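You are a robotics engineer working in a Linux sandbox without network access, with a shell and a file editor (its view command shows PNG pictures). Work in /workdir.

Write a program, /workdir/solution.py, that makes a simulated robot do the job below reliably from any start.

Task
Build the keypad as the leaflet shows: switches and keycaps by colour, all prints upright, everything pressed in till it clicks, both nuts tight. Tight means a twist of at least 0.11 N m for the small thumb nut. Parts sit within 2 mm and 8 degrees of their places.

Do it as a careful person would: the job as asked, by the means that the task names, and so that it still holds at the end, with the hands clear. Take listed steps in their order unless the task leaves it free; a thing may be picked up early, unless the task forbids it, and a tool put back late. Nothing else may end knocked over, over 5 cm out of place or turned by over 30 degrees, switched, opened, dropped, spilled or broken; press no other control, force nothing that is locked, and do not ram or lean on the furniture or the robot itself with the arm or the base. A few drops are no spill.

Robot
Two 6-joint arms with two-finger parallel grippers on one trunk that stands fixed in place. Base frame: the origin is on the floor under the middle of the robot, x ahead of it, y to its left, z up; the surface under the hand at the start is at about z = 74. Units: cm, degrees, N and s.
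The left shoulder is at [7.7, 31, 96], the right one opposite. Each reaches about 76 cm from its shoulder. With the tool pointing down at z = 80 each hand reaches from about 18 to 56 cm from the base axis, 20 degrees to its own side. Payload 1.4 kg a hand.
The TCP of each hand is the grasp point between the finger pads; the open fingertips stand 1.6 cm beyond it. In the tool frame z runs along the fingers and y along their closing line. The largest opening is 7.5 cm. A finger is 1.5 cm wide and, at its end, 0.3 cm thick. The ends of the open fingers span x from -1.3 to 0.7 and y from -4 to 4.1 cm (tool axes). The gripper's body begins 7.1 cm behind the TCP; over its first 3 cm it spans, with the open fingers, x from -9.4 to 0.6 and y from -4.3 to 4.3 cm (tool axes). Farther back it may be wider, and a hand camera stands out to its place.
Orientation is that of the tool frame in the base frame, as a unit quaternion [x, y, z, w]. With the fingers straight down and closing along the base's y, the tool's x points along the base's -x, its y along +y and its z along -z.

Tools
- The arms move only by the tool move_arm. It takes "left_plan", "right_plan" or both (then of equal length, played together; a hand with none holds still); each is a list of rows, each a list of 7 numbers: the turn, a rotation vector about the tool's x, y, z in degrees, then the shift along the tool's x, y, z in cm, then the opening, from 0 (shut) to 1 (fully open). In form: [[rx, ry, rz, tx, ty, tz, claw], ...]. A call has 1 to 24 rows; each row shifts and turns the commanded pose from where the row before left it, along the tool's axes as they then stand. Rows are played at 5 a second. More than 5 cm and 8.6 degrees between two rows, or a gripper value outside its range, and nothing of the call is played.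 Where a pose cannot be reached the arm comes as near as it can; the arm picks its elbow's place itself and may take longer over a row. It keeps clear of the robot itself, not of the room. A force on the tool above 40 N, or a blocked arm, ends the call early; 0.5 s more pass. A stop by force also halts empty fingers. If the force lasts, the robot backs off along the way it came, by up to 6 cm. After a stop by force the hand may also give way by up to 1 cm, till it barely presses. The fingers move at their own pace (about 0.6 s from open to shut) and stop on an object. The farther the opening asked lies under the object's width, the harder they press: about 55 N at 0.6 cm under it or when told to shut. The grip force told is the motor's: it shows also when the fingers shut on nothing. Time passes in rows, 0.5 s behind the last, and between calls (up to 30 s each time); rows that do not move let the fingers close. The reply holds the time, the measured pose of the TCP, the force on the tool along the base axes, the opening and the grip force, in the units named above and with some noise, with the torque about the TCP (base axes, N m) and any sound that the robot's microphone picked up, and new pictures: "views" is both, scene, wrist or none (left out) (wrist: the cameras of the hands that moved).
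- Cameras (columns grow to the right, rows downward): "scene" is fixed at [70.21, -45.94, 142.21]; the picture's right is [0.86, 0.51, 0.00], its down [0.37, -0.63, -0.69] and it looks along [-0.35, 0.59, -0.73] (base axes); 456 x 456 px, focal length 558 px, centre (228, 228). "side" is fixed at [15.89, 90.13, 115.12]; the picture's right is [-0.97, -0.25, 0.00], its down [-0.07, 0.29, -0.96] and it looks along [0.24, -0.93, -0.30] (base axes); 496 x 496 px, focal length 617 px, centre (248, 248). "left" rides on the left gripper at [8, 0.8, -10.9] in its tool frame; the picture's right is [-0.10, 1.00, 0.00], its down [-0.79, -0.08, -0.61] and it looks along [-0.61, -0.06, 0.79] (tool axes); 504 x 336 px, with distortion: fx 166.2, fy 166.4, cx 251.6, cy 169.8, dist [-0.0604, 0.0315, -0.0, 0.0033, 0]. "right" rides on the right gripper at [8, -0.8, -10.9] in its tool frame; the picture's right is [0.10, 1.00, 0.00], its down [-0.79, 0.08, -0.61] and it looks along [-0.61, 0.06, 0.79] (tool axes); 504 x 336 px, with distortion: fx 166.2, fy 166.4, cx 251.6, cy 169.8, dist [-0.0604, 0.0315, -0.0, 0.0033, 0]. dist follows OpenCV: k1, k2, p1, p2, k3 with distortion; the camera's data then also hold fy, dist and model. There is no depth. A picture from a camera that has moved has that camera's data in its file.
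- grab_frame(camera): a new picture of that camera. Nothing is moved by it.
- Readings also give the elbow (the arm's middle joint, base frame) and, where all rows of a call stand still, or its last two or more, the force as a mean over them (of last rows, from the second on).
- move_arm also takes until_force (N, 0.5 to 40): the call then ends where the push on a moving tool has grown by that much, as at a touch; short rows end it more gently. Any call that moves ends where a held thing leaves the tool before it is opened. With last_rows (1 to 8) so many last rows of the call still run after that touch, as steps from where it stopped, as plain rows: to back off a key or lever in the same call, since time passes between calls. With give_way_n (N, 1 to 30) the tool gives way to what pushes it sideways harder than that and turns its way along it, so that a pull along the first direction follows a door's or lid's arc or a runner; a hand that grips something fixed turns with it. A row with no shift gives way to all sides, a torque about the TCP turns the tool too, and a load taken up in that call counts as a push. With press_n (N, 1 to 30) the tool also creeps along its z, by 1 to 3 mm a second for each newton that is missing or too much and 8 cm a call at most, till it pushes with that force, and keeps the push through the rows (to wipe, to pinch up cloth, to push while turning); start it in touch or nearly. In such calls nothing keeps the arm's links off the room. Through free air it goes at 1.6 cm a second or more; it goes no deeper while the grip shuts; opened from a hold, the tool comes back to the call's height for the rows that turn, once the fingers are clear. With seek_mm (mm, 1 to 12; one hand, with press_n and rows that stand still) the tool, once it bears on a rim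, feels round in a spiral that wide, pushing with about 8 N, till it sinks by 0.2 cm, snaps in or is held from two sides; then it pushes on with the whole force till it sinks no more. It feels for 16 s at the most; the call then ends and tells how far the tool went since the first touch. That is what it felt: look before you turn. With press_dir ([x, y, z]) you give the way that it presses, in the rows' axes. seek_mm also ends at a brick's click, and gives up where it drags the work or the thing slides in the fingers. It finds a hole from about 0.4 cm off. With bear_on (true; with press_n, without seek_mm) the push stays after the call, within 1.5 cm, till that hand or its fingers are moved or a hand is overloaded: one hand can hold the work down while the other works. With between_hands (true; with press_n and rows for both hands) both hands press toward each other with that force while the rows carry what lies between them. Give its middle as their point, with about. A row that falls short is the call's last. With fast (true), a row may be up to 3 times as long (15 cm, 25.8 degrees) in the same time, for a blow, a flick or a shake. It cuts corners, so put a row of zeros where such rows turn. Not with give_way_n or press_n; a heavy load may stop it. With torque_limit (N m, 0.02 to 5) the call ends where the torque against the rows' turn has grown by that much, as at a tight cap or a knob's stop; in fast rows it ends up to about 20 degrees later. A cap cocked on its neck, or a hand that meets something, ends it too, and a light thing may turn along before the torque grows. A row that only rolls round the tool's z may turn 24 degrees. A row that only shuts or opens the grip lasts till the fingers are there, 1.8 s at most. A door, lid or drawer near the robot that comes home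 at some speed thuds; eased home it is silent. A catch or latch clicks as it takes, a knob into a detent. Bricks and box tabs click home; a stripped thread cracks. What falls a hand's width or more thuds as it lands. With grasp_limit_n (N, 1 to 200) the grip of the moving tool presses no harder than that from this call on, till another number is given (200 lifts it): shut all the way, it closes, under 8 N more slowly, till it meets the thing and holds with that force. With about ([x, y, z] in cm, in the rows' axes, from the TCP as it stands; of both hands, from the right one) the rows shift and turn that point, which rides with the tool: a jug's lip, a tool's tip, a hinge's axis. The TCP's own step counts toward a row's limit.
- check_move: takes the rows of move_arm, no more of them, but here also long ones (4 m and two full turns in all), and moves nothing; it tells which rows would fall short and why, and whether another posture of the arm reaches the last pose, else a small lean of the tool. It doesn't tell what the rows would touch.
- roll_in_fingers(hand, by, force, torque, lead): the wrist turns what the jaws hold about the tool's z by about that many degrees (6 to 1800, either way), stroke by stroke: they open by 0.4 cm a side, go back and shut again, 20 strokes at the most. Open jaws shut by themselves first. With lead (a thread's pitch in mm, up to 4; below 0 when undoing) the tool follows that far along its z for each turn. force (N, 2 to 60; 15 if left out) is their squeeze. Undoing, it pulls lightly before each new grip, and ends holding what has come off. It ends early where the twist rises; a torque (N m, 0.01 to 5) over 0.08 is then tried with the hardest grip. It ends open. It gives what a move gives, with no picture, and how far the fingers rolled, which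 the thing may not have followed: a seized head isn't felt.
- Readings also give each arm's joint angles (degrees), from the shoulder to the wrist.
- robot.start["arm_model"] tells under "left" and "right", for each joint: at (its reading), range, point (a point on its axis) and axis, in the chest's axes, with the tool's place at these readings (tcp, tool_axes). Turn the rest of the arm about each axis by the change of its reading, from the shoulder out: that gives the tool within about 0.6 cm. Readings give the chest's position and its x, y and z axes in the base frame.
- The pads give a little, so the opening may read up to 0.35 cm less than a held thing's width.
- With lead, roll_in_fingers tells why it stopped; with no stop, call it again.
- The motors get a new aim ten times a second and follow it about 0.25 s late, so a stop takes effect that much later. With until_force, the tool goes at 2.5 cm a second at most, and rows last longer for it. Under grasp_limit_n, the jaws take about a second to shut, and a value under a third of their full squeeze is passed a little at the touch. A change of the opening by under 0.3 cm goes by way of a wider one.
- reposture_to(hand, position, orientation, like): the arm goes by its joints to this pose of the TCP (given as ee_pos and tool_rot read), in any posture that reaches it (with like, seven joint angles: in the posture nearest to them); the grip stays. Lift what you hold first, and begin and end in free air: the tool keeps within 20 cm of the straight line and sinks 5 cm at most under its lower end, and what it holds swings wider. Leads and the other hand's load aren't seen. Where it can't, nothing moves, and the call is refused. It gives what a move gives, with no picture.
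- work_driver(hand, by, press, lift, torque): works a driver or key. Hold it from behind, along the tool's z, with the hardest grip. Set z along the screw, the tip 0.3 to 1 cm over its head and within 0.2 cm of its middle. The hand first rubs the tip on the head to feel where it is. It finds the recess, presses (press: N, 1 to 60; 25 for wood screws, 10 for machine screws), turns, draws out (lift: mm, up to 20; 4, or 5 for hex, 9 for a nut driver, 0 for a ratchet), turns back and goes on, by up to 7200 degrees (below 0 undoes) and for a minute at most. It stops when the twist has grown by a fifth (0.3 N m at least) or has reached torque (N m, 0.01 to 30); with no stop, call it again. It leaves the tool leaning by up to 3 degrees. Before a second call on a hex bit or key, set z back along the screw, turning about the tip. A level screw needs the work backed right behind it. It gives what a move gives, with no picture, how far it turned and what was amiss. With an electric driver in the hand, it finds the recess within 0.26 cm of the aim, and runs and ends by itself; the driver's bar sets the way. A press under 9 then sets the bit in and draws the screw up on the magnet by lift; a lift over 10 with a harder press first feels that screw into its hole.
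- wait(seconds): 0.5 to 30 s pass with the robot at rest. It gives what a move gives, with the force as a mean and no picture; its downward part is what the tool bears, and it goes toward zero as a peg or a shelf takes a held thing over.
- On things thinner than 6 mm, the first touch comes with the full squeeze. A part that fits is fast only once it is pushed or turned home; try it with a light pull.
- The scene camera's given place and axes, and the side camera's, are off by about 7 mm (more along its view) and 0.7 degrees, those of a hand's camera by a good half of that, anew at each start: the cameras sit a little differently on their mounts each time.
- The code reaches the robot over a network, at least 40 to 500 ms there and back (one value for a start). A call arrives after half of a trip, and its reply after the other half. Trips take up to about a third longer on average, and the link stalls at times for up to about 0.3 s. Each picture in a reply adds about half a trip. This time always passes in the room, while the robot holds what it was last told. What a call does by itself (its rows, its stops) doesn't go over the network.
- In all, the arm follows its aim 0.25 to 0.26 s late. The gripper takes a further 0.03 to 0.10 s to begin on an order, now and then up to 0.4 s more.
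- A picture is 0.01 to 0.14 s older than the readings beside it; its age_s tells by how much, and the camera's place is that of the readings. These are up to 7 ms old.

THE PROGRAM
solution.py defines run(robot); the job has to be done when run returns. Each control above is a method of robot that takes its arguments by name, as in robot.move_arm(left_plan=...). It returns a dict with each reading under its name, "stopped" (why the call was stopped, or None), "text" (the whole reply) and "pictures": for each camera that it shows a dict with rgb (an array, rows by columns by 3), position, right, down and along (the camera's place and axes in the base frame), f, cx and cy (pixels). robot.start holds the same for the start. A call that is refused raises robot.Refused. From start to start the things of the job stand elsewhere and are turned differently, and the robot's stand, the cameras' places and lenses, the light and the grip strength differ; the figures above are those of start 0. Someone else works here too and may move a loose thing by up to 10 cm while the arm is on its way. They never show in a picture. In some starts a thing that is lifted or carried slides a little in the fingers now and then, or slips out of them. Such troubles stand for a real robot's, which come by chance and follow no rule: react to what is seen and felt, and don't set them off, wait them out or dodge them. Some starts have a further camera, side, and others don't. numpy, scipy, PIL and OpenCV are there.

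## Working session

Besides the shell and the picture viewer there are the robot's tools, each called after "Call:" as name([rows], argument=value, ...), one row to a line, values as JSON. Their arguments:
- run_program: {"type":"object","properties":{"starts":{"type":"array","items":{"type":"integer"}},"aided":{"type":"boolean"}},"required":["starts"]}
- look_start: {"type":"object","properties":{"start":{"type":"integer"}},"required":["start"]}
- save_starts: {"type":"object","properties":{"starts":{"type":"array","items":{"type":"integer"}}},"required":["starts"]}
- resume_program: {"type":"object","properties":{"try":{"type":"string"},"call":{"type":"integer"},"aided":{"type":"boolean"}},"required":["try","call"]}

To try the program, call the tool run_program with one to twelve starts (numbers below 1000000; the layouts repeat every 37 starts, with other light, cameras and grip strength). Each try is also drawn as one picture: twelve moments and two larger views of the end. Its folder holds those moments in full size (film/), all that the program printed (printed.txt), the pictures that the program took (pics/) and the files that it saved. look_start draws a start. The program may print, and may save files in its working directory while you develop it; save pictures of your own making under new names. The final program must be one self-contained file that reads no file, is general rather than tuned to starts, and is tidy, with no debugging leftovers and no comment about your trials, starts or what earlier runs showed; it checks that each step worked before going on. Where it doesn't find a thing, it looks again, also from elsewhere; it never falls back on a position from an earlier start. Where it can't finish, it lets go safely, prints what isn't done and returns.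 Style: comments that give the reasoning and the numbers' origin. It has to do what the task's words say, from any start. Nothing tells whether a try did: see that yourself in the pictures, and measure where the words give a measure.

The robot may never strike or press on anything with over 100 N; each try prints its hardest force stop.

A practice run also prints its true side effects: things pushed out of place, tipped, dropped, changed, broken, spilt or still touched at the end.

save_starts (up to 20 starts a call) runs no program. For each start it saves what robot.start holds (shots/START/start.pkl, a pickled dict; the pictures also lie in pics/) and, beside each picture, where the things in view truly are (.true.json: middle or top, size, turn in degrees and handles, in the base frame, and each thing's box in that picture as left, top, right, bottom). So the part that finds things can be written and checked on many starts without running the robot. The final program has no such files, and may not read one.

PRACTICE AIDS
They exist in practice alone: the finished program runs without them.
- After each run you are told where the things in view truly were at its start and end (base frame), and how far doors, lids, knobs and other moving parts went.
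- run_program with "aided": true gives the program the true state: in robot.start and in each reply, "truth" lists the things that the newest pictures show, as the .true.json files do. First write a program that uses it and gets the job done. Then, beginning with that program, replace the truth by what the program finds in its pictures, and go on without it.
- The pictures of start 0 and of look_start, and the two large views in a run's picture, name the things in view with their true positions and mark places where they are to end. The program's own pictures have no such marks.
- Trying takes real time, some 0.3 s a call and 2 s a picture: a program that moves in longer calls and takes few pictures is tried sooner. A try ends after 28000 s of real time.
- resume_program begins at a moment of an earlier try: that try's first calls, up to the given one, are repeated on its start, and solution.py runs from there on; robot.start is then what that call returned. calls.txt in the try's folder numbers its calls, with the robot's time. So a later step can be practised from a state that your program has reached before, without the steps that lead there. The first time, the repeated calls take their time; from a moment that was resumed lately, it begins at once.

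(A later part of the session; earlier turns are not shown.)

```bash
cd /workdir; cut -c1-180 runs/017_start8/log.txt | grep -v -E "hover|settle" | sed 's/  */ /g' | head -75; echo;  cut -c1-180 runs/017_start0/log.txt | sed 's/  */ /g'| tail -22
```

```text
 pad [41.81 6.91 74.11 yaw -85.4 tilt 0.1] 0.86
pick board left 0 0 [29.00 18.30 75.20 yaw -90.0 tilt 0.0] -> [29.12 18.19 75.15 yaw -89.9 tilt 0.6] 0.83 186
 grip 5.47 F [-0.4 0.2 2.3]
 in hand board share 0.83 140 [ 0.14 0.35 -0.14] [0.04 0.03 0.04] sd [0.01 0.01 0.02]
 tap 0 0 pre [-0.15 0.03 -0.13] h 1.36 land [-0.09 -0.03 -0.71 0.14 0.3 -0.11] rel [-0.04 -0.1 0.82] F -0.50 IN 
 tap 1 0 pre [-0.01 -0.02 -0.12] h 1.31 land [-0.04 -0.01 -0.23 0.2 0.04 -0.19] rel [-0.02 -0.03 1.3 ] F 2.00 
 tap 1 1 pre [ 0.03 -0.15 0.03] h 0.90 land [-0.12 -0.09 -0.19 0.15 0.28 0.05] rel [-0.01 -0.16 1.34] F 2.60 
 tap 1 2 pre [-0.02 -0.09 0.18] h 0.64 land [ 0.04 -0.03 -0.28 0.1 0.07 0.06] rel [0.05 0.01 1.25] F 1.20 
 tap 1 3 pre [-0.04 -0.17 0.18] h 0.85 land [-0.07 -0.08 -0.2 0.01 0.19 0.06] rel [ 0.01 -0.11 1.33] F 3.70 
 tap 1 4 pre [-0.05 0.01 0.03] h 0.93 land [-0.1 -0.05 -0.22 -0.25 0.14 -0.18] rel [-0.02 -0.11 1.31] F 2.30 
 tap 1 5 pre [-0.08 0.05 0.18] h 1.00 land [-0.13 -0.07 -0.18 -0.08 0.32 0.14] rel [-0.03 -0.15 1.35] F 3.00 
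 tap 1 6 pre [-0.1 -0.05 -0.05] h 1.15 land [-0.11 -0.05 -0.2 -0. 0.2 -0.27] rel [-0.03 -0.13 1.33] F 3.10 
 tap 1 7 pre [-0.24 0.04 0.32] h 0.93 land [-0.25 0. -0.19 0.01 0.77 0.2 ] rel [-0.17 -0.22 1.35] F 1.90 
 tap 1 8 pre [-0.06 -0.12 0.02] h 1.00 land [-0.08 -0.02 -0.22 0.05 0.42 -0.11] rel [-0.04 -0.08 1.31] F 1.60 
 tap 1 9 pre [-0.03 -0.11 0.19] h 1.07 land [-0.18 -0.06 -0.18 -0.06 0.43 0.21] rel [-0.06 -0.19 1.35] F 1.80 
 tap 1 10 pre [ 0.05 -0.16 -0.13] h 1.03 land [-0.04 -0.1 -0.25 0.03 0.31 -0.27] rel [ 0.05 -0.1 1.28] F 3.20 
 tap 1 11 pre [-0.04 0.03 0.17] h 0.99 land [-0.19 -0. -0.17 0.23 0.72 0.03] rel [-0.13 -0.16 1.36] F 1.30 
 tap 1 12 pre [ 0.03 -0.03 0.18] h 0.92 land [-0.07 0. -0.24 0.11 0.18 -0.03] rel [-0.05 -0.06 1.29] F 1.80 
 tap 1 13 pre [0.01 0.03 0.19] h 1.08 land [-0.14 0.06 -0.19 0.07 0.53 0.04] rel [-0.14 -0.09 1.34] F 2.40 
 tap 0 0 pre [-0.12 -0.05 0.12] h 1.44 land [-0.21 -0.08 -0.22 -0.09 0.33 -0.19] rel [-0.07 -0.23 1.31] F 3.80 
 tap 0 1 pre [-0.07 0.03 -0.15] h 0.80 land [-0.09 -0.02 -0.22 0.04 0.42 -0.19] rel [-0.05 -0.09 1.31] F 1.40 
 tap 0 2 pre [ 0.02 0.03 -0.15] h 0.73 land [-0.04 -0.08 -0.22 -0.11 0.23 -0.27] rel [ 0.04 -0.09 1.31] F 1.50 
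 tap 0 3 pre [ 0.02 0.07 -0.13] h 1.20 land [-0.07 0.05 -0.27 -0.03 0.1 -0.18] rel [-0.08 -0.03 1.26] F 1.50 
 tap 0 4 pre [0.02 0.03 0.02] h 0.92 land [-0.02 0.01 -0.42 0.09 0.07 0.06] rel [-0.02 -0.01 1.11] F -0.30 IN 
 sunk [ 0.01 -0.09 0.05] [ 1.4 -0.8 4.6]
 sunk [ 0.03 -0.1 0.05] [ 0.5 -0.7 4.6]
 TRUTH [('keypad base', [42.0, 6.9, 75.7], -85.0, 0, [74.0, 77.3]), ('keypad circuit board', [42.0, 7.0, 76.8], -85.0, 0, [75.8, 77.9])]
CHECKPOINT 76
 pad [41.77 6.97 73.96 yaw -85.4 tilt 0.1] 0.77
pick plate left 0 0 [28.30 -7.00 75.20 yaw -86.0 tilt 0.0] -> [28.42 -6.87 75.39 yaw -85.4 tilt 0.5] 0.97 369
 grip 5.51 F [-0.6 0. 0. ]
 in hand plate share 0.90 278 [ 0.1 -0.04 0.26] [-0.14 0.01 -0.08] sd [0.01 0. 0.01]
 tap 0 0 pre [-0.11 -0.08 0.07] h 1.31 land [-0.15 -0.06 -0.51 -0.08 0.63 0.01] rel [-0.05 -0.17 1.34] F 2.20 IN 
 tap 1 0 pre [-0.11 0. -0.17] h 1.34 land [-0.23 0.04 -0.55 -0.1 0.64 -0.16] rel [-0.18 -0.18 1.3 ] F 1.10 IN 
 sunk [ 0.02 -0.22 1.16] [-0.9 0.6 8.7]
 sunk [ 0.05 -0.25 1.16] [-0.1 0.9 9.2]
 TRUTH [('keypad base', [42.0, 6.9, 75.7], -85.0, 0, [74.0, 77.3]), ('switch plate', [41.7, 7.0, 77.4], -86.0, 8, [76.8, 78.1])]
CHECKPOINT 111
pick nut right 210 16 [58.20 -17.00 74.00 yaw 173.0 tilt 0.0] -> [57.94 -17.08 73.99 yaw 173.0 tilt 0.0] 0.71 24
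 grip 1.43 F [ 0.2 -1. -0.1]
 in hand nut share 0.78 14 [-0.23 0.39 0.15] [ 0. -0.03 0.01] sd [0.49 0.25 0.63]
 pad [41.70 6.77 74.03 yaw -83.6 tilt 0.1] 0.43
 tap 0 0 pre [ 0.01 -0.07 0.17] h 1.58 land [ 0.11 0.05 0.48 0.34 -0.27 0.21] rel [-0.12 0.06 0.88] F 5.30 
 tap 0 1 pre [-0.08 -0.15 0.04] h 1.10 land [ 0.03 -0.02 0.48 0.23 -0.29 0.2 ] rel [-0.01 0.04 0.88] F 5.80 
 tap 0 2 pre [ 0.04 -0.04 0.16] h 0.91 land [ 0.2 0.02 0.48 0.27 -0.53 0.26] rel [-0.14 0.16 0.88] F 5.50 
 tap 0 3 pre [ 0.11 -0.07 0.16] h 0.86 land [ 0.41 -0.16 0.5 0.01 -1. 0.1 ] rel [-0.11 0.45 0.9 ] F 5.40 
 tap 0 4 pre [ 0.16 -0.06 0.15] h 0.87 land [ 0.33 -0.05 0.51 -0.02 -0.76 -0.04] rel [-0.15 0.32 0.91] F 5.40 
 tap 0 5 pre [ 0.07 -0.03 -0.04] h 1.16 land [ 0.07 0.06 0.48 0.02 -0.31 0.02] rel [-0.1 0.03 0.88] F 4.90 
 tap 0 6 pre [ 0.05 -0.09 -0.05] h 0.64 land [ 0.16 -0.03 0. -0.02 -0.07 -0.04] rel [-0.07 0.15 0.4 ] F 2.60 
 tap 0 7 pre [ 0.17 -0.1 -0.17] h 0.92 land [ 0.13 -0. -0.01 -0.02 -0.07 -0.04] rel [-0.07 0.11 0.39] F 3.50 
 tap 0 8 pre [ 0. -0.06 -0.07] h 0.81 land [-0.02 0.06 -0.45 0.28 0.21 0.01] rel [-0.04 -0.06 -0.05] F 1.50 IN 
 pad [41.95 7.11 74.11 yaw -85.6 tilt 0.2] 0.77
 tap 1 0 pre [0.17 0.09 0.25] h 1.80 land [ 0.15 0.12 -0.29 0.3 -0.22 0.11] rel [-0.2 0.06 0.11] F 3.30 IN 
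 pad [41.95 6.89 73.93 yaw -85.7 tilt 0.1] 0.82
 tap 0 0 pre [-0.08 0.08 -0.01] h 1.32 land [-0.04 0.02 0.08 -0.07 0.31 -0.06] rel [ 0.02 -0.05 0.48] F 4.90 
 tap 0 1 pre [-0.15 -0.1 -0.08] h 0.77 land [-0.1 -0.14 -0.35 -0.18 0.42 -0.22] rel [ 0.18 -0.01 0.05] F 2.80 IN 
 pad [41.86 7.12 74.00 yaw -85.8 tilt 0.2] 0.87
 tap 1 0 pre [-0.06 0.01 -0.1 ] h 1.47 land [-0.05 0.02 0.08 -0.23 0.06 -0.16] rel [ 0.02 -0.05 0.47] F 3.60 
 tap 1 1 pre [-0.09 0.08 0.01] h 0.88 land [-0.03 0.2 0.06 0.08 0.18 0.12] rel [-0.15 -0.15 0.46] F 4.10 
 tap 1 2 pre [ 0.01 -0.02 -0.31] h 0.98 land [ 0.03 -0.07 0.03 -0.07 -0.14 -0.25] rel [0.04 0.07 0.43] F 5.60 
 tap 1 3 pre [-0.12 0.08 -0.14] h 0.93 land [-0.05 0.02 0.05 0.05 0.54 -0.09] rel [ 0.02 -0.06 0.45] F 4.50 
 tap 1 4 pre [-0.24 0.1 -0.21] h 0.75 land [-0.11 0.07 0.05 0.08 0.33 -0.11] rel [ 0.01 -0.14 0.45] F 3.80 
 tap 1 5 pre [0.21 0.02 0.2 ] h 1.26 land [ 0.17 -0.06 0.03 0.13 -0.15 0.09] rel [-0.06 0.17 0.43] F 3.80 
 tap 1 6 pre [0.08 0.03 0.15] h 0.76 land [ 0.07 -0.05 0.04 0. 0.07 -0.06] rel [-0. 0.09 0.44] F 5.90 
 tap 1 7 pre [ 0.15 -0.04 0.23] h 1.11 land [ 0.07 0.01 0.03 -0.11 -0.07 0.08] rel [-0.05 0.06 0.43] F 4.30 
 tap 1 8 pre [-0.13 -0.13 0.06] h 0.69 land [ 0. -0.1 0.05 -0.11 -0.07 0.08] rel [0.08 0.06 0.45] F 3.80 
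 tap 1 9 pre [-0.07 -0.05 0.06] h 0.89 land [ 0.05 0.02 0.05 -0.02 0.07 0.02] rel [-0.04 0.03 0.45] F 3.80 
 tap 1 10 pre [ 0.02 -0.05 -0.11] h 0.85 land [ 0.17 -0.04 0.03 -0.13 0.06 0.01] rel [-0.06 0.16 0.43] F 3.30 
 tap 1 11 pre [ 0.01 -0.08 -0.2 ] h 1.13 land [ 0.09 -0.11 0.06 0. 0.2 -0.21] rel [0.04 0.13 0.46] F 3.00 
 tap 1 12 pre [-0.12 -0.1 0.26] h 0.67 land [-0.09 -0.1 0.04 -0.02 0.17 0.11] rel [ 0.13 -0.02 0.44] F 4.40 
 tap 1 13 pre [-0.09 0.03 -0.07] h 0.76 land [ 0.01 0.06 0.02 0.01 -0.04 -0.07] rel [-0.06 -0.03 0.42] F 4.00 
 tap 1 0 pre [ 0.23 0.07 -0.02] h 1.53 land [ 0.15 -0.04 0.06 0.06 -0.24 -0.26] rel [-0.06 0.15 0.46] F 3.90 
 tap 1 1 pre [0.17 0.01 0.22] h 1.23 land [ 0.19 0.03 0.05 -0.09 -0.31 0.22] rel [-0.14 0.15 0.45] F 3.30 
 tap 1 2 pre [0.1 0.04 0.01] h 0.96 land [ 0.08 0.04 0.03 -0.09 -0.16 -0.09] rel [-0.08 0.05 0.43] F 4.80 
 tap 1 3 pre [-0.01 0.02 0.05] h 0.74 land [-0.05 0.09 0.06 -0.13 0.04 0.09] rel [-0.04 -0.1 0.45] F 5.60 

 settle 0 [-0.13 -0.18 0.07] [ 0.07 0.01 -0.01]
 grip 5.47 F [ 0.1 -0.3 2.3]
 in hand board share 0.88 150 [-0.81 -0.11 0.16] [ 0.09 0.01 -0.05] sd [0.01 0.01 0.02]
 hover [-0.08 -0.06 0. -0.06 -0. 0.08] 1.33
 hover [-0.1 -0.03 0. -0.06 0.01 0.08] 1.34
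 tap 0 0 pre [-0.07 -0.05 -0.17] h 1.34 land [-0.08 0.05 -0.55 0.11 0.2 -0.25] rel [-0.1 -0.01 0.98] F -0.60 IN 
 hover [-0.13 0. 0. 0.04 0.26 -0.18] 1.34
 hover [ 0.05 0.1 0. -0.06 -0.26 -0.16] 1.30
 tap 1 0 pre [-0.18 0.03 0.07] h 1.23 land [-0.12 0. -0.7 -0.01 0.3 0.15] rel [-0.11 -0.07 0.83] F 0.10 IN 
 hover [ 0.05 -0.02 0. -0.07 -0.16 -0.17] 1.22
 hover [-0.19 0.02 0. -0.09 0.42 -0.19] 1.29
 tap 0 0 pre [ 0.15 -0.03 -0.16] h 1.17 land [-0.11 0.07 -0.83 -0. 0.31 -0.1 ] rel [-0.13 -0.01 0.7 ] F -0.50 IN 
 sunk [-0.03 0.01 0.25] [-0.3 -2.4 7.7]
 sunk [-0.03 0.01 0.24] [-0.7 -1.4 6.6]
 TRUTH [('keypad base', [35.6, 3.5, 75.7], -77.0, 0, [74.0, 77.3]), ('keypad circuit board', [35.6, 3.5, 76.8], -77.0, 0, [75.8, 77.9])]
CHECKPOINT 42
 pad [35.60 3.54 74.11 yaw -77.3 tilt 0.3] 0.82
pick plate left 0 0 [23.20 -5.30 75.20 yaw -102.0 tilt 0.0] -> [23.35 -5.40 75.53 yaw -101.4 tilt 0.8] 0.98 374
 settle 2 [-0.12 0.53 0.26] [-0.03 0.29 -4.32]
 grip 0.00 F [-0.6 -0.1 1.5]
 in hand plate share 0.17 51 [0.55 2.35 1.86] [-0.06 0.07 -0.03] sd [0.02 0.02 0.05]
 hover [ -0.76 -11.63 0. 8.47 15.61 -19.33] 12.84
```

```bash
cd /workdir
grep -vE "torque|finger_force|tool_rot|^right|grip_width" runs/017_start0/texts.txt | sed -n '/^--- 46 /,/^--- 55 /p' | cut -c1-220 | head -70; tail -12 runs/017_start15/calls.txt
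```

```text
--- 46 move_arm {'views': 'none'}
time_s: 67.3
left_ee_pos: [35.17, 3.99, 84.22]
left_wrist_force: [-0.4, -0.4, -0.5]
left_joint angles: [43.5, 40.5, 0.0, 81.3, 59.2, 86.0, -33.1]
left joints allow a turn about the tool's z of: [80.0, -160.0]
--- 47 move_arm {'views': 'none', 'fast': True}
time_s: 68.7
left_ee_pos: [22.91, -5.26, 82.88]
left_wrist_force: [-0.7, 1.2, -0.8]
left_joint angles: [66.4, 40.6, 0.0, 84.0, 55.5, 86.1, -34.9]
left joints allow a turn about the tool's z of: [80.0, -160.0]
--- 48 move_arm {'views': 'none'}
time_s: 69.8
left_ee_pos: [22.98, -5.47, 81.34]
left_wrist_force: [0.3, -0.9, 0.4]
left_joint angles: [66.4, 42.4, 0.0, 84.7, 53.0, 86.1, -34.8]
left hand out of reach, approached as far as the arm can: row 1 (row 1: the arm would meet the robot's body; short by 2.1 cm and 0.0 degrees)
left joints allow a turn about the tool's z of: [0.0, -160.0]
--- 49 grab_frame {'camera': 'left'}
taken
--- 50 move_arm {'views': 'none'}
time_s: 71.5
left_ee_pos: [22.96, -5.44, 81.3]
left_wrist_force: [-0.1, 0.0, -0.1]
left_joint angles: [66.4, 42.4, 0.0, 84.8, 52.9, 86.1, -34.8]
left hand out of reach, approached as far as the arm can: row 1 (row 1: the arm would meet the robot's body; short by 1.4 cm and 1.0 degrees)
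left joints allow a turn about the tool's z of: [0.0, -160.0]
--- 51 move_arm {'views': 'none'}
time_s: 72.6
left_ee_pos: [22.96, -5.44, 81.29]
left_wrist_force: [-1.0, 0.2, 1.4]
left_joint angles: [66.4, 42.4, 0.0, 84.8, 52.9, 86.1, -34.8]
left hand out of reach, approached as far as the arm can: row 1 (row 1: the arm would meet the robot's body; short by 0.8 cm and 0.0 degrees)
left joints allow a turn about the tool's z of: [0.0, -160.0]
--- 52 move_arm {'views': 'none'}
time_s: 73.7
left_ee_pos: [22.96, -5.43, 81.28]
left_wrist_force: [-0.4, -0.6, 0.3]
left_joint angles: [66.4, 42.4, 0.0, 84.8, 52.9, 86.1, -34.8]
left hand out of reach, approached as far as the arm can: row 1 (row 1: the arm would meet the robot's body; short by 4.3 cm and 1.0 degrees)
left joints allow a turn about the tool's z of: [0.0, -160.0]
--- 53 move_arm {'views': 'none'}
time_s: 74.8
left_ee_pos: [22.96, -5.42, 81.28]
left_wrist_force: [-0.1, -0.1, -0.3]
left_joint angles: [66.4, 42.4, 0.0, 84.8, 52.9, 86.1, -34.8]
left hand out of reach, approached as far as the arm can: row 1 (row 1: the arm would meet the robot's body; short by 4.2 cm and 1.0 degrees)
left joints allow a turn about the tool's z of: [0.0, -160.0]
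--- 54 move_arm {'views': 'none'}
time_s: 75.9
left_ee_pos: [22.96, -5.41, 81.27]
left_wrist_force: [0.3, -0.2, 0.4]
left_joint angles: [66.4, 42.4, 0.0, 84.8, 52.9, 86.1, -34.8]
left hand out of reach, approached as far as the arm can: row 1 (row 1: the arm would meet the robot's body; short by 4.4 cm and 1.0 degrees)
left joints allow a turn about the tool's z of: [0.0, -160.0]
--- 55 move_arm {'views': 'none'}
174 239.1 s move_arm
175 240.1 s move_arm
176 243.2 s move_arm
177 245.4 s move_arm
178 248.7 s move_arm
179 248.8 s grab_frame
180 249.8 s move_arm
181 250.9 s move_arm
182 254.0 s move_arm
183 255.9 s move_arm
184 258.7 s move_arm
185 258.8 s grab_frame
```

```bash
cd /workdir; ls; wc -l src/*.py exp/*.py tools/*.py; ls runs
```

```text
__pycache__
build.sh
exp
pics
runs
shots
solution.py
src
start0
tools
v
    90 src/a_geom.py
    85 src/b_shapes.py
    39 src/c_parts.py
   136 src/d_shot.py
   217 src/e_arm.py
    79 src/f_world.py
    65 src/g_plan.py
    50 exp/base.py
    16 exp/dbg.py
    19 exp/e1.py
    28 exp/e2.py
    28 exp/e3.py
    23 exp/kin.py
    80 exp/p0.py
    20 exp/p1.py
    18 exp/p2.py
    18 exp/p3.py
    36 exp/p4.py
    19 exp/p5.py
    19 exp/p6.py
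    71 exp/p7.py
    17 exp/p7a.py
    81 exp/p8.py
    14 tools/an14.py
    14 tools/an14b.py
    16 tools/an14c.py
     8 tools/an15.py
    12 tools/ba0.py
    15 tools/ba1.py
    19 tools/c1.py
    10 tools/c2.py
    16 tools/c3.py
    48 tools/c4.py
    22 tools/c5.py
    13 tools/c6.py
     8 tools/c7.py
    21 tools/c8.py
    12 tools/c9.py
    19 tools/cal1.py
    56 tools/common.py
    65 tools/dims.py
    32 tools/err.py
    43 tools/fing.py
    14 tools/lagplot.py
     8 tools/lib.py
    22 tools/mont.py
    19 tools/reach.py
     6 tools/t1.py
    12 tools/t2.py
    14 tools/t3.py
    16 tools/tab.py
  1828 total
004_start15
005_start0
006_start0
006_start15
006_start29
006_start8
007_start0
008_start15
009_start15
010_start0
010_start15
010_start8
011_start15
011_start8
012_start15
013_start15
013_start8
014_start15
014_start8
015_start15
015_start8
016_start15
017_start0
017_start15
017_start8
```

```bash
cd /workdir; cat src/a_geom.py src/b_shapes.py src/c_parts.py
```

```text
import re

import cv2
import numpy as np
from scipy import ndimage
from scipy.spatial.transform import Rotation

TABLE = 74.0            # height of the table top, from the task
UP = np.array([0.0, 0.0, 1.0])


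class Trouble(Exception):
    """A step did not work out."""


# ---------------------------------------------------------------- poses

def turn(vector):
    """Rotation matrix of a rotation vector (radians)."""
    return cv2.Rodrigues(np.asarray(vector, float))[0]


def turn_vector(R):
    return Rotation.from_matrix(R).as_rotvec()


def about_x(degrees):
    return turn([np.radians(degrees), 0, 0])


def about_y(degrees):
    return turn([0, np.radians(degrees), 0])


def about_z(degrees):
    return turn([0, 0, np.radians(degrees)])


def wrap(degrees, period=360.0):
    return (degrees + period / 2) % period - period / 2


def norm(v):
    return float(np.linalg.norm(v))


def unit(v):
    return v / np.linalg.norm(v, axis=-1, keepdims=True)


class Pose:
    """A rigid motion: `a * b` chains two, `a(points)` moves points."""

    def __init__(self, p=(0, 0, 0), R=np.eye(3)):
        self.p, self.R = np.array(p, float), np.array(R, float)

    def __mul__(self, other):
        return Pose(self(other.p), self.R @ other.R)

    def __call__(self, points):
        return np.asarray(points, float) @ self.R.T + self.p

    def inv(self):
        return Pose(-self.p @ self.R, self.R.T)

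    def moved(self, shift):
        return Pose(self.p + shift, self.R)

    def raised(self, height):
        return self.moved(height * UP)

    def nudged(self, step):
        """Turned about its own origin by step[:3], then shifted by step[3:] (outer axes)."""
        return Pose(self.p + step[3:], turn(step[:3]) @ self.R)

    def minus(self, other):
        """The step that nudges `other` to this pose."""
        return np.r_[turn_vector(self.R @ other.R.T), self.p - other.p]

    @property
    def yaw(self):
        return float(np.degrees(np.arctan2(self.R[1, 0], self.R[0, 0])))

    @property
    def tilt(self):
        return float(np.degrees(np.arccos(np.clip(self.R[2, 2], -1, 1))))


def standing(x, y, yaw=0.0, z=TABLE):
    return Pose([x, y, z], about_z(yaw))


# ---------------------------------------------------------------- shapes

EDGE_STEP = 0.2         # cm between edge samples: two to three pixels in a near picture


def rectangle(x, y, z, w, h):
    return np.array([[x + i * w / 2, y + j * h / 2, z] for i, j in ((-1, -1), (1, -1), (1, 1), (-1, 1))])


def circle(x, y, z, r, n=20):
    a = np.arange(n) * 2 * np.pi / n
    return np.c_[x + r * np.cos(a), y + r * np.sin(a), np.full(n, z)]


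def edge_samples(a, b, normal1, normal2, outline_only):
    """Rows of (point, direction, the two faces' normals, flag) along one edge.
    Long edges keep clear of their corners, which blur rounds off."""
    length = norm(b - a)
    n = max(1, int(length / (EDGE_STEP * (2 if length > 5 else 1))) - 1)
    places = np.linspace(EDGE_STEP, length - EDGE_STEP, n) / length if n > 1 else [0.5]
    return [np.r_[a + s * (b - a), (b - a) / length, normal1, normal2, outline_only] for s in places]


def solid(*rings, edges='outline'):
    """A convex body through level rings of corners, from the bottom up. edges: 'outline'
    (its silhouette shows), 'top' (the top's rim shows too) or 'none' (it only hides things)."""
    n = len(rings[0])
    sides = [unit(np.cross(np.roll(lo, -1, 0) - lo, hi - lo)) for lo, hi in zip(rings, rings[1:])]
    faces = [np.tile(-UP, (n, 1)), *sides, np.tile(UP, (n, 1))]
    normals = np.vstack([-UP, UP, *sides])
    offsets = np.sum(normals * np.vstack([rings[0][0], rings[-1][0], *rings[:-1]]), 1)
    samples = []
    for k, ring in enumerate(rings if edges != 'none' else ()):
        last = k == len(rings) - 1
        for i in range(n):
            samples += edge_samples(ring[i], ring[(i + 1) % n], faces[k][i], faces[k + 1][i],
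                                    not (last and edges == 'top'))
            if not last and norm(rings[k + 1][i] - ring[i]) > 2 * EDGE_STEP:
                samples += edge_samples(ring[i], rings[k + 1][i], sides[k][i - 1], sides[k][i], True)
    return Shape(samples, [(normals, offsets, np.vstack(rings))])


def mark(ring):
    """The border of a hole or a print on a level face."""
    return Shape([s for a, b in zip(ring, np.roll(ring, -1, 0)) for s in edge_samples(a, b, UP, UP, False)], [])


class Shape:
    """What a thing shows in a picture: samples along its edges, and convex bodies that hide them."""

    def __init__(self, samples, bodies):
        self.samples, self.bodies = np.array(samples, float).reshape(-1, 13), bodies

    def __add__(self, other):
        return Shape(np.vstack([self.samples, other.samples]), self.bodies + other.bodies)

    def at(self, pose):
        s = self.samples
        moved = np.c_[pose(s[:, :3]), (s[:, 3:12].reshape(-1, 3) @ pose.R.T).reshape(-1, 9), s[:, 12]]
        return Shape(moved, [(n @ pose.R.T, d + n @ pose.R.T @ pose.p, pose(c)) for n, d, c in self.bodies])

    def hiding(self):
        return Shape([], self.bodies)

    def corners(self):
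        return np.vstack([c for _, _, c in self.bodies])

    def hides(self, points, eye, skin=0.02):
        """Which lines from the points to the eye pass through a body (shrunk by skin)?"""
        hidden = np.zeros(len(points), bool)
        for normals, offsets, _ in self.bodies:
            room = offsets - skin - points @ normals.T
            pace = (eye - points) @ normals.T
            at = room / np.where(abs(pace) < 1e-9, 1e-9, pace)
            hidden |= np.where(pace < 0, at, 0).max(1, initial=0) < np.where(pace >= 0, at, 1).min(1, initial=1)
        return hidden

    def seen_from(self, eye):
        s = self.samples
        to_eye = eye - s[:, :3]
        front1, front2 = np.sum(to_eye * s[:, 6:9], 1) > 0, np.sum(to_eye * s[:, 9:12], 1) > 0
        s = s[(front1 != front2) | (front1 & (s[:, 12] == 0))]
        return s[~self.hides(s[:, :3], eye)]


# ---------------------------------------------------------------- the keypad's parts
LENGTH, WIDTH = 16.8, 5.6
KEYS = [(1.905 * (i - 2.5), -1.5) for i in range(6)]
STUDS = [(-7.4, -1.5), (7.4, -1.5)]
SHAFTS = [(-6.0, 1.5), (6.0, 1.5)]
def make(kind, v):
    R, C = rectangle, circle
    def join(l): return sum(l[1:], l[0])
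    if kind == 'plate':
        t = 0.4
        return join([solid(R(0,0,0,LENGTH,WIDTH), R(0,0,t,LENGTH,WIDTH), edges='none'), mark(R(0,0,t,LENGTH+v[9],WIDTH+v[9])),
            *[mark(R(x,y,t,v[0],v[0])) for x,y in KEYS], *[mark(R(x,y,t,v[1],v[1])) for x,y in SHAFTS],
            *[mark(C(x,y,t,v[2],8)) for x,y in STUDS], mark(R(v[3],1.5,t,v[4],v[5])), mark(R(v[6],1.5,t,v[7],v[8]))])
    if kind == 'board':
        t = v[0]
        return join([solid(R(0,0,0,v[5],v[6]), R(0,0,t,v[5],v[6])), *[mark(C(x,y,t,v[1],8)) for x,y in STUDS], *[mark(C(x,y,t,v[2],8)) for x,y in KEYS],
            *[solid(R(x,y,t,v[3],v[3]), R(x,y,v[4],v[3],v[3]), edges='top') + solid(C(x,y,v[4],0.3,8), C(x,y,2.1,0.3,8), edges='none') for x,y in SHAFTS]])
    if kind == 'base':
        return join([solid(R(0,0,v[0],v[1],v[2]), R(0,0,v[3],v[1],v[2])),
            *[solid(R(s*v[4],0,v[3],v[5],v[6]), R(s*v[4],0,v[7],v[5],v[6])) for s in (-1,1)],
            *[solid(C(x,y,v[3]+0.2,v[8],12), C(x,y,v[9],v[8],12)) for x,y in STUDS]])
    if kind == 'cap':
        return solid(R(0,0,0,v[0],v[0]), R(0,0,v[1],v[2],v[2]), R(0,0,v[3],v[4],v[4]))
    if kind == 'switch':
        return solid(R(0,0,0,v[0],v[0]), R(0,0,v[1],1.38,1.38)) + solid(R(0,0,v[1],v[2],v[2]), R(0,0,v[3],v[4],v[4]), edges='top') + mark(R(0,0,v[3],v[5],v[5])) + solid(R(0,0,v[3],.4,.4), R(0,0,1.5,.4,.4), edges='none')
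    if kind == 'nut':
        return solid(C(0,0,v[3],v[0]), C(0,0,v[1],v[0])) + mark(C(0,0,v[4],v[2],8))
    if kind == 'knob':
        return solid(C(0,0,0,v[0]), C(0,0,v[1],v[2])) + mark(C(0,0,v[3],v[4]))
    if kind == 'display':
        return solid(R(0,0,0,v[0],v[1]), R(0,0,v[2],v[0],v[1])) + solid(R(0,0,v[2],v[3],v[4]), R(0,0,v[5],v[3],v[4]))
    if kind == 'controller':
        return solid(R(0,0,0,v[0],v[1]), R(0,0,v[2],v[0],v[1])) + solid(R(v[10],0,v[2],v[3],v[4]), R(v[10],0,v[5],v[3],v[4])) + solid(R(v[6],0,v[5],v[7],v[8]), R(v[6],0,v[9],v[7],v[8]), edges='top')
DIMS = dict(plate=[1.4,1.28,0.21,-2.2,3.0,1.0,2.3,3.06,1.79,0], board=[0.14,0.21,0.22,1.2,0.68,16.8,5.6], base=[0.17,17.72,5.57,1.65,8.72,0.34,5.57,2.2,0.18,3.2],
    cap=[1.79,0.9,1.55,1.07,1.44], switch=[1.25,0.45,1.54,1.12,1.33,0.69], nut=[0.79,1.02,0.22,0.1,1.08], knob=[0.97,1.33,0.96,1.48,0.79],
    display=[2.91,0.87,0.6,3.92,1.83,1.22], controller=[3.0,1.7,1.13,3.35,1.72,1.23,1.33,0.66,0.83,1.47,0])
SHAPES = {k: make(k, v) for k, v in DIMS.items()}
```

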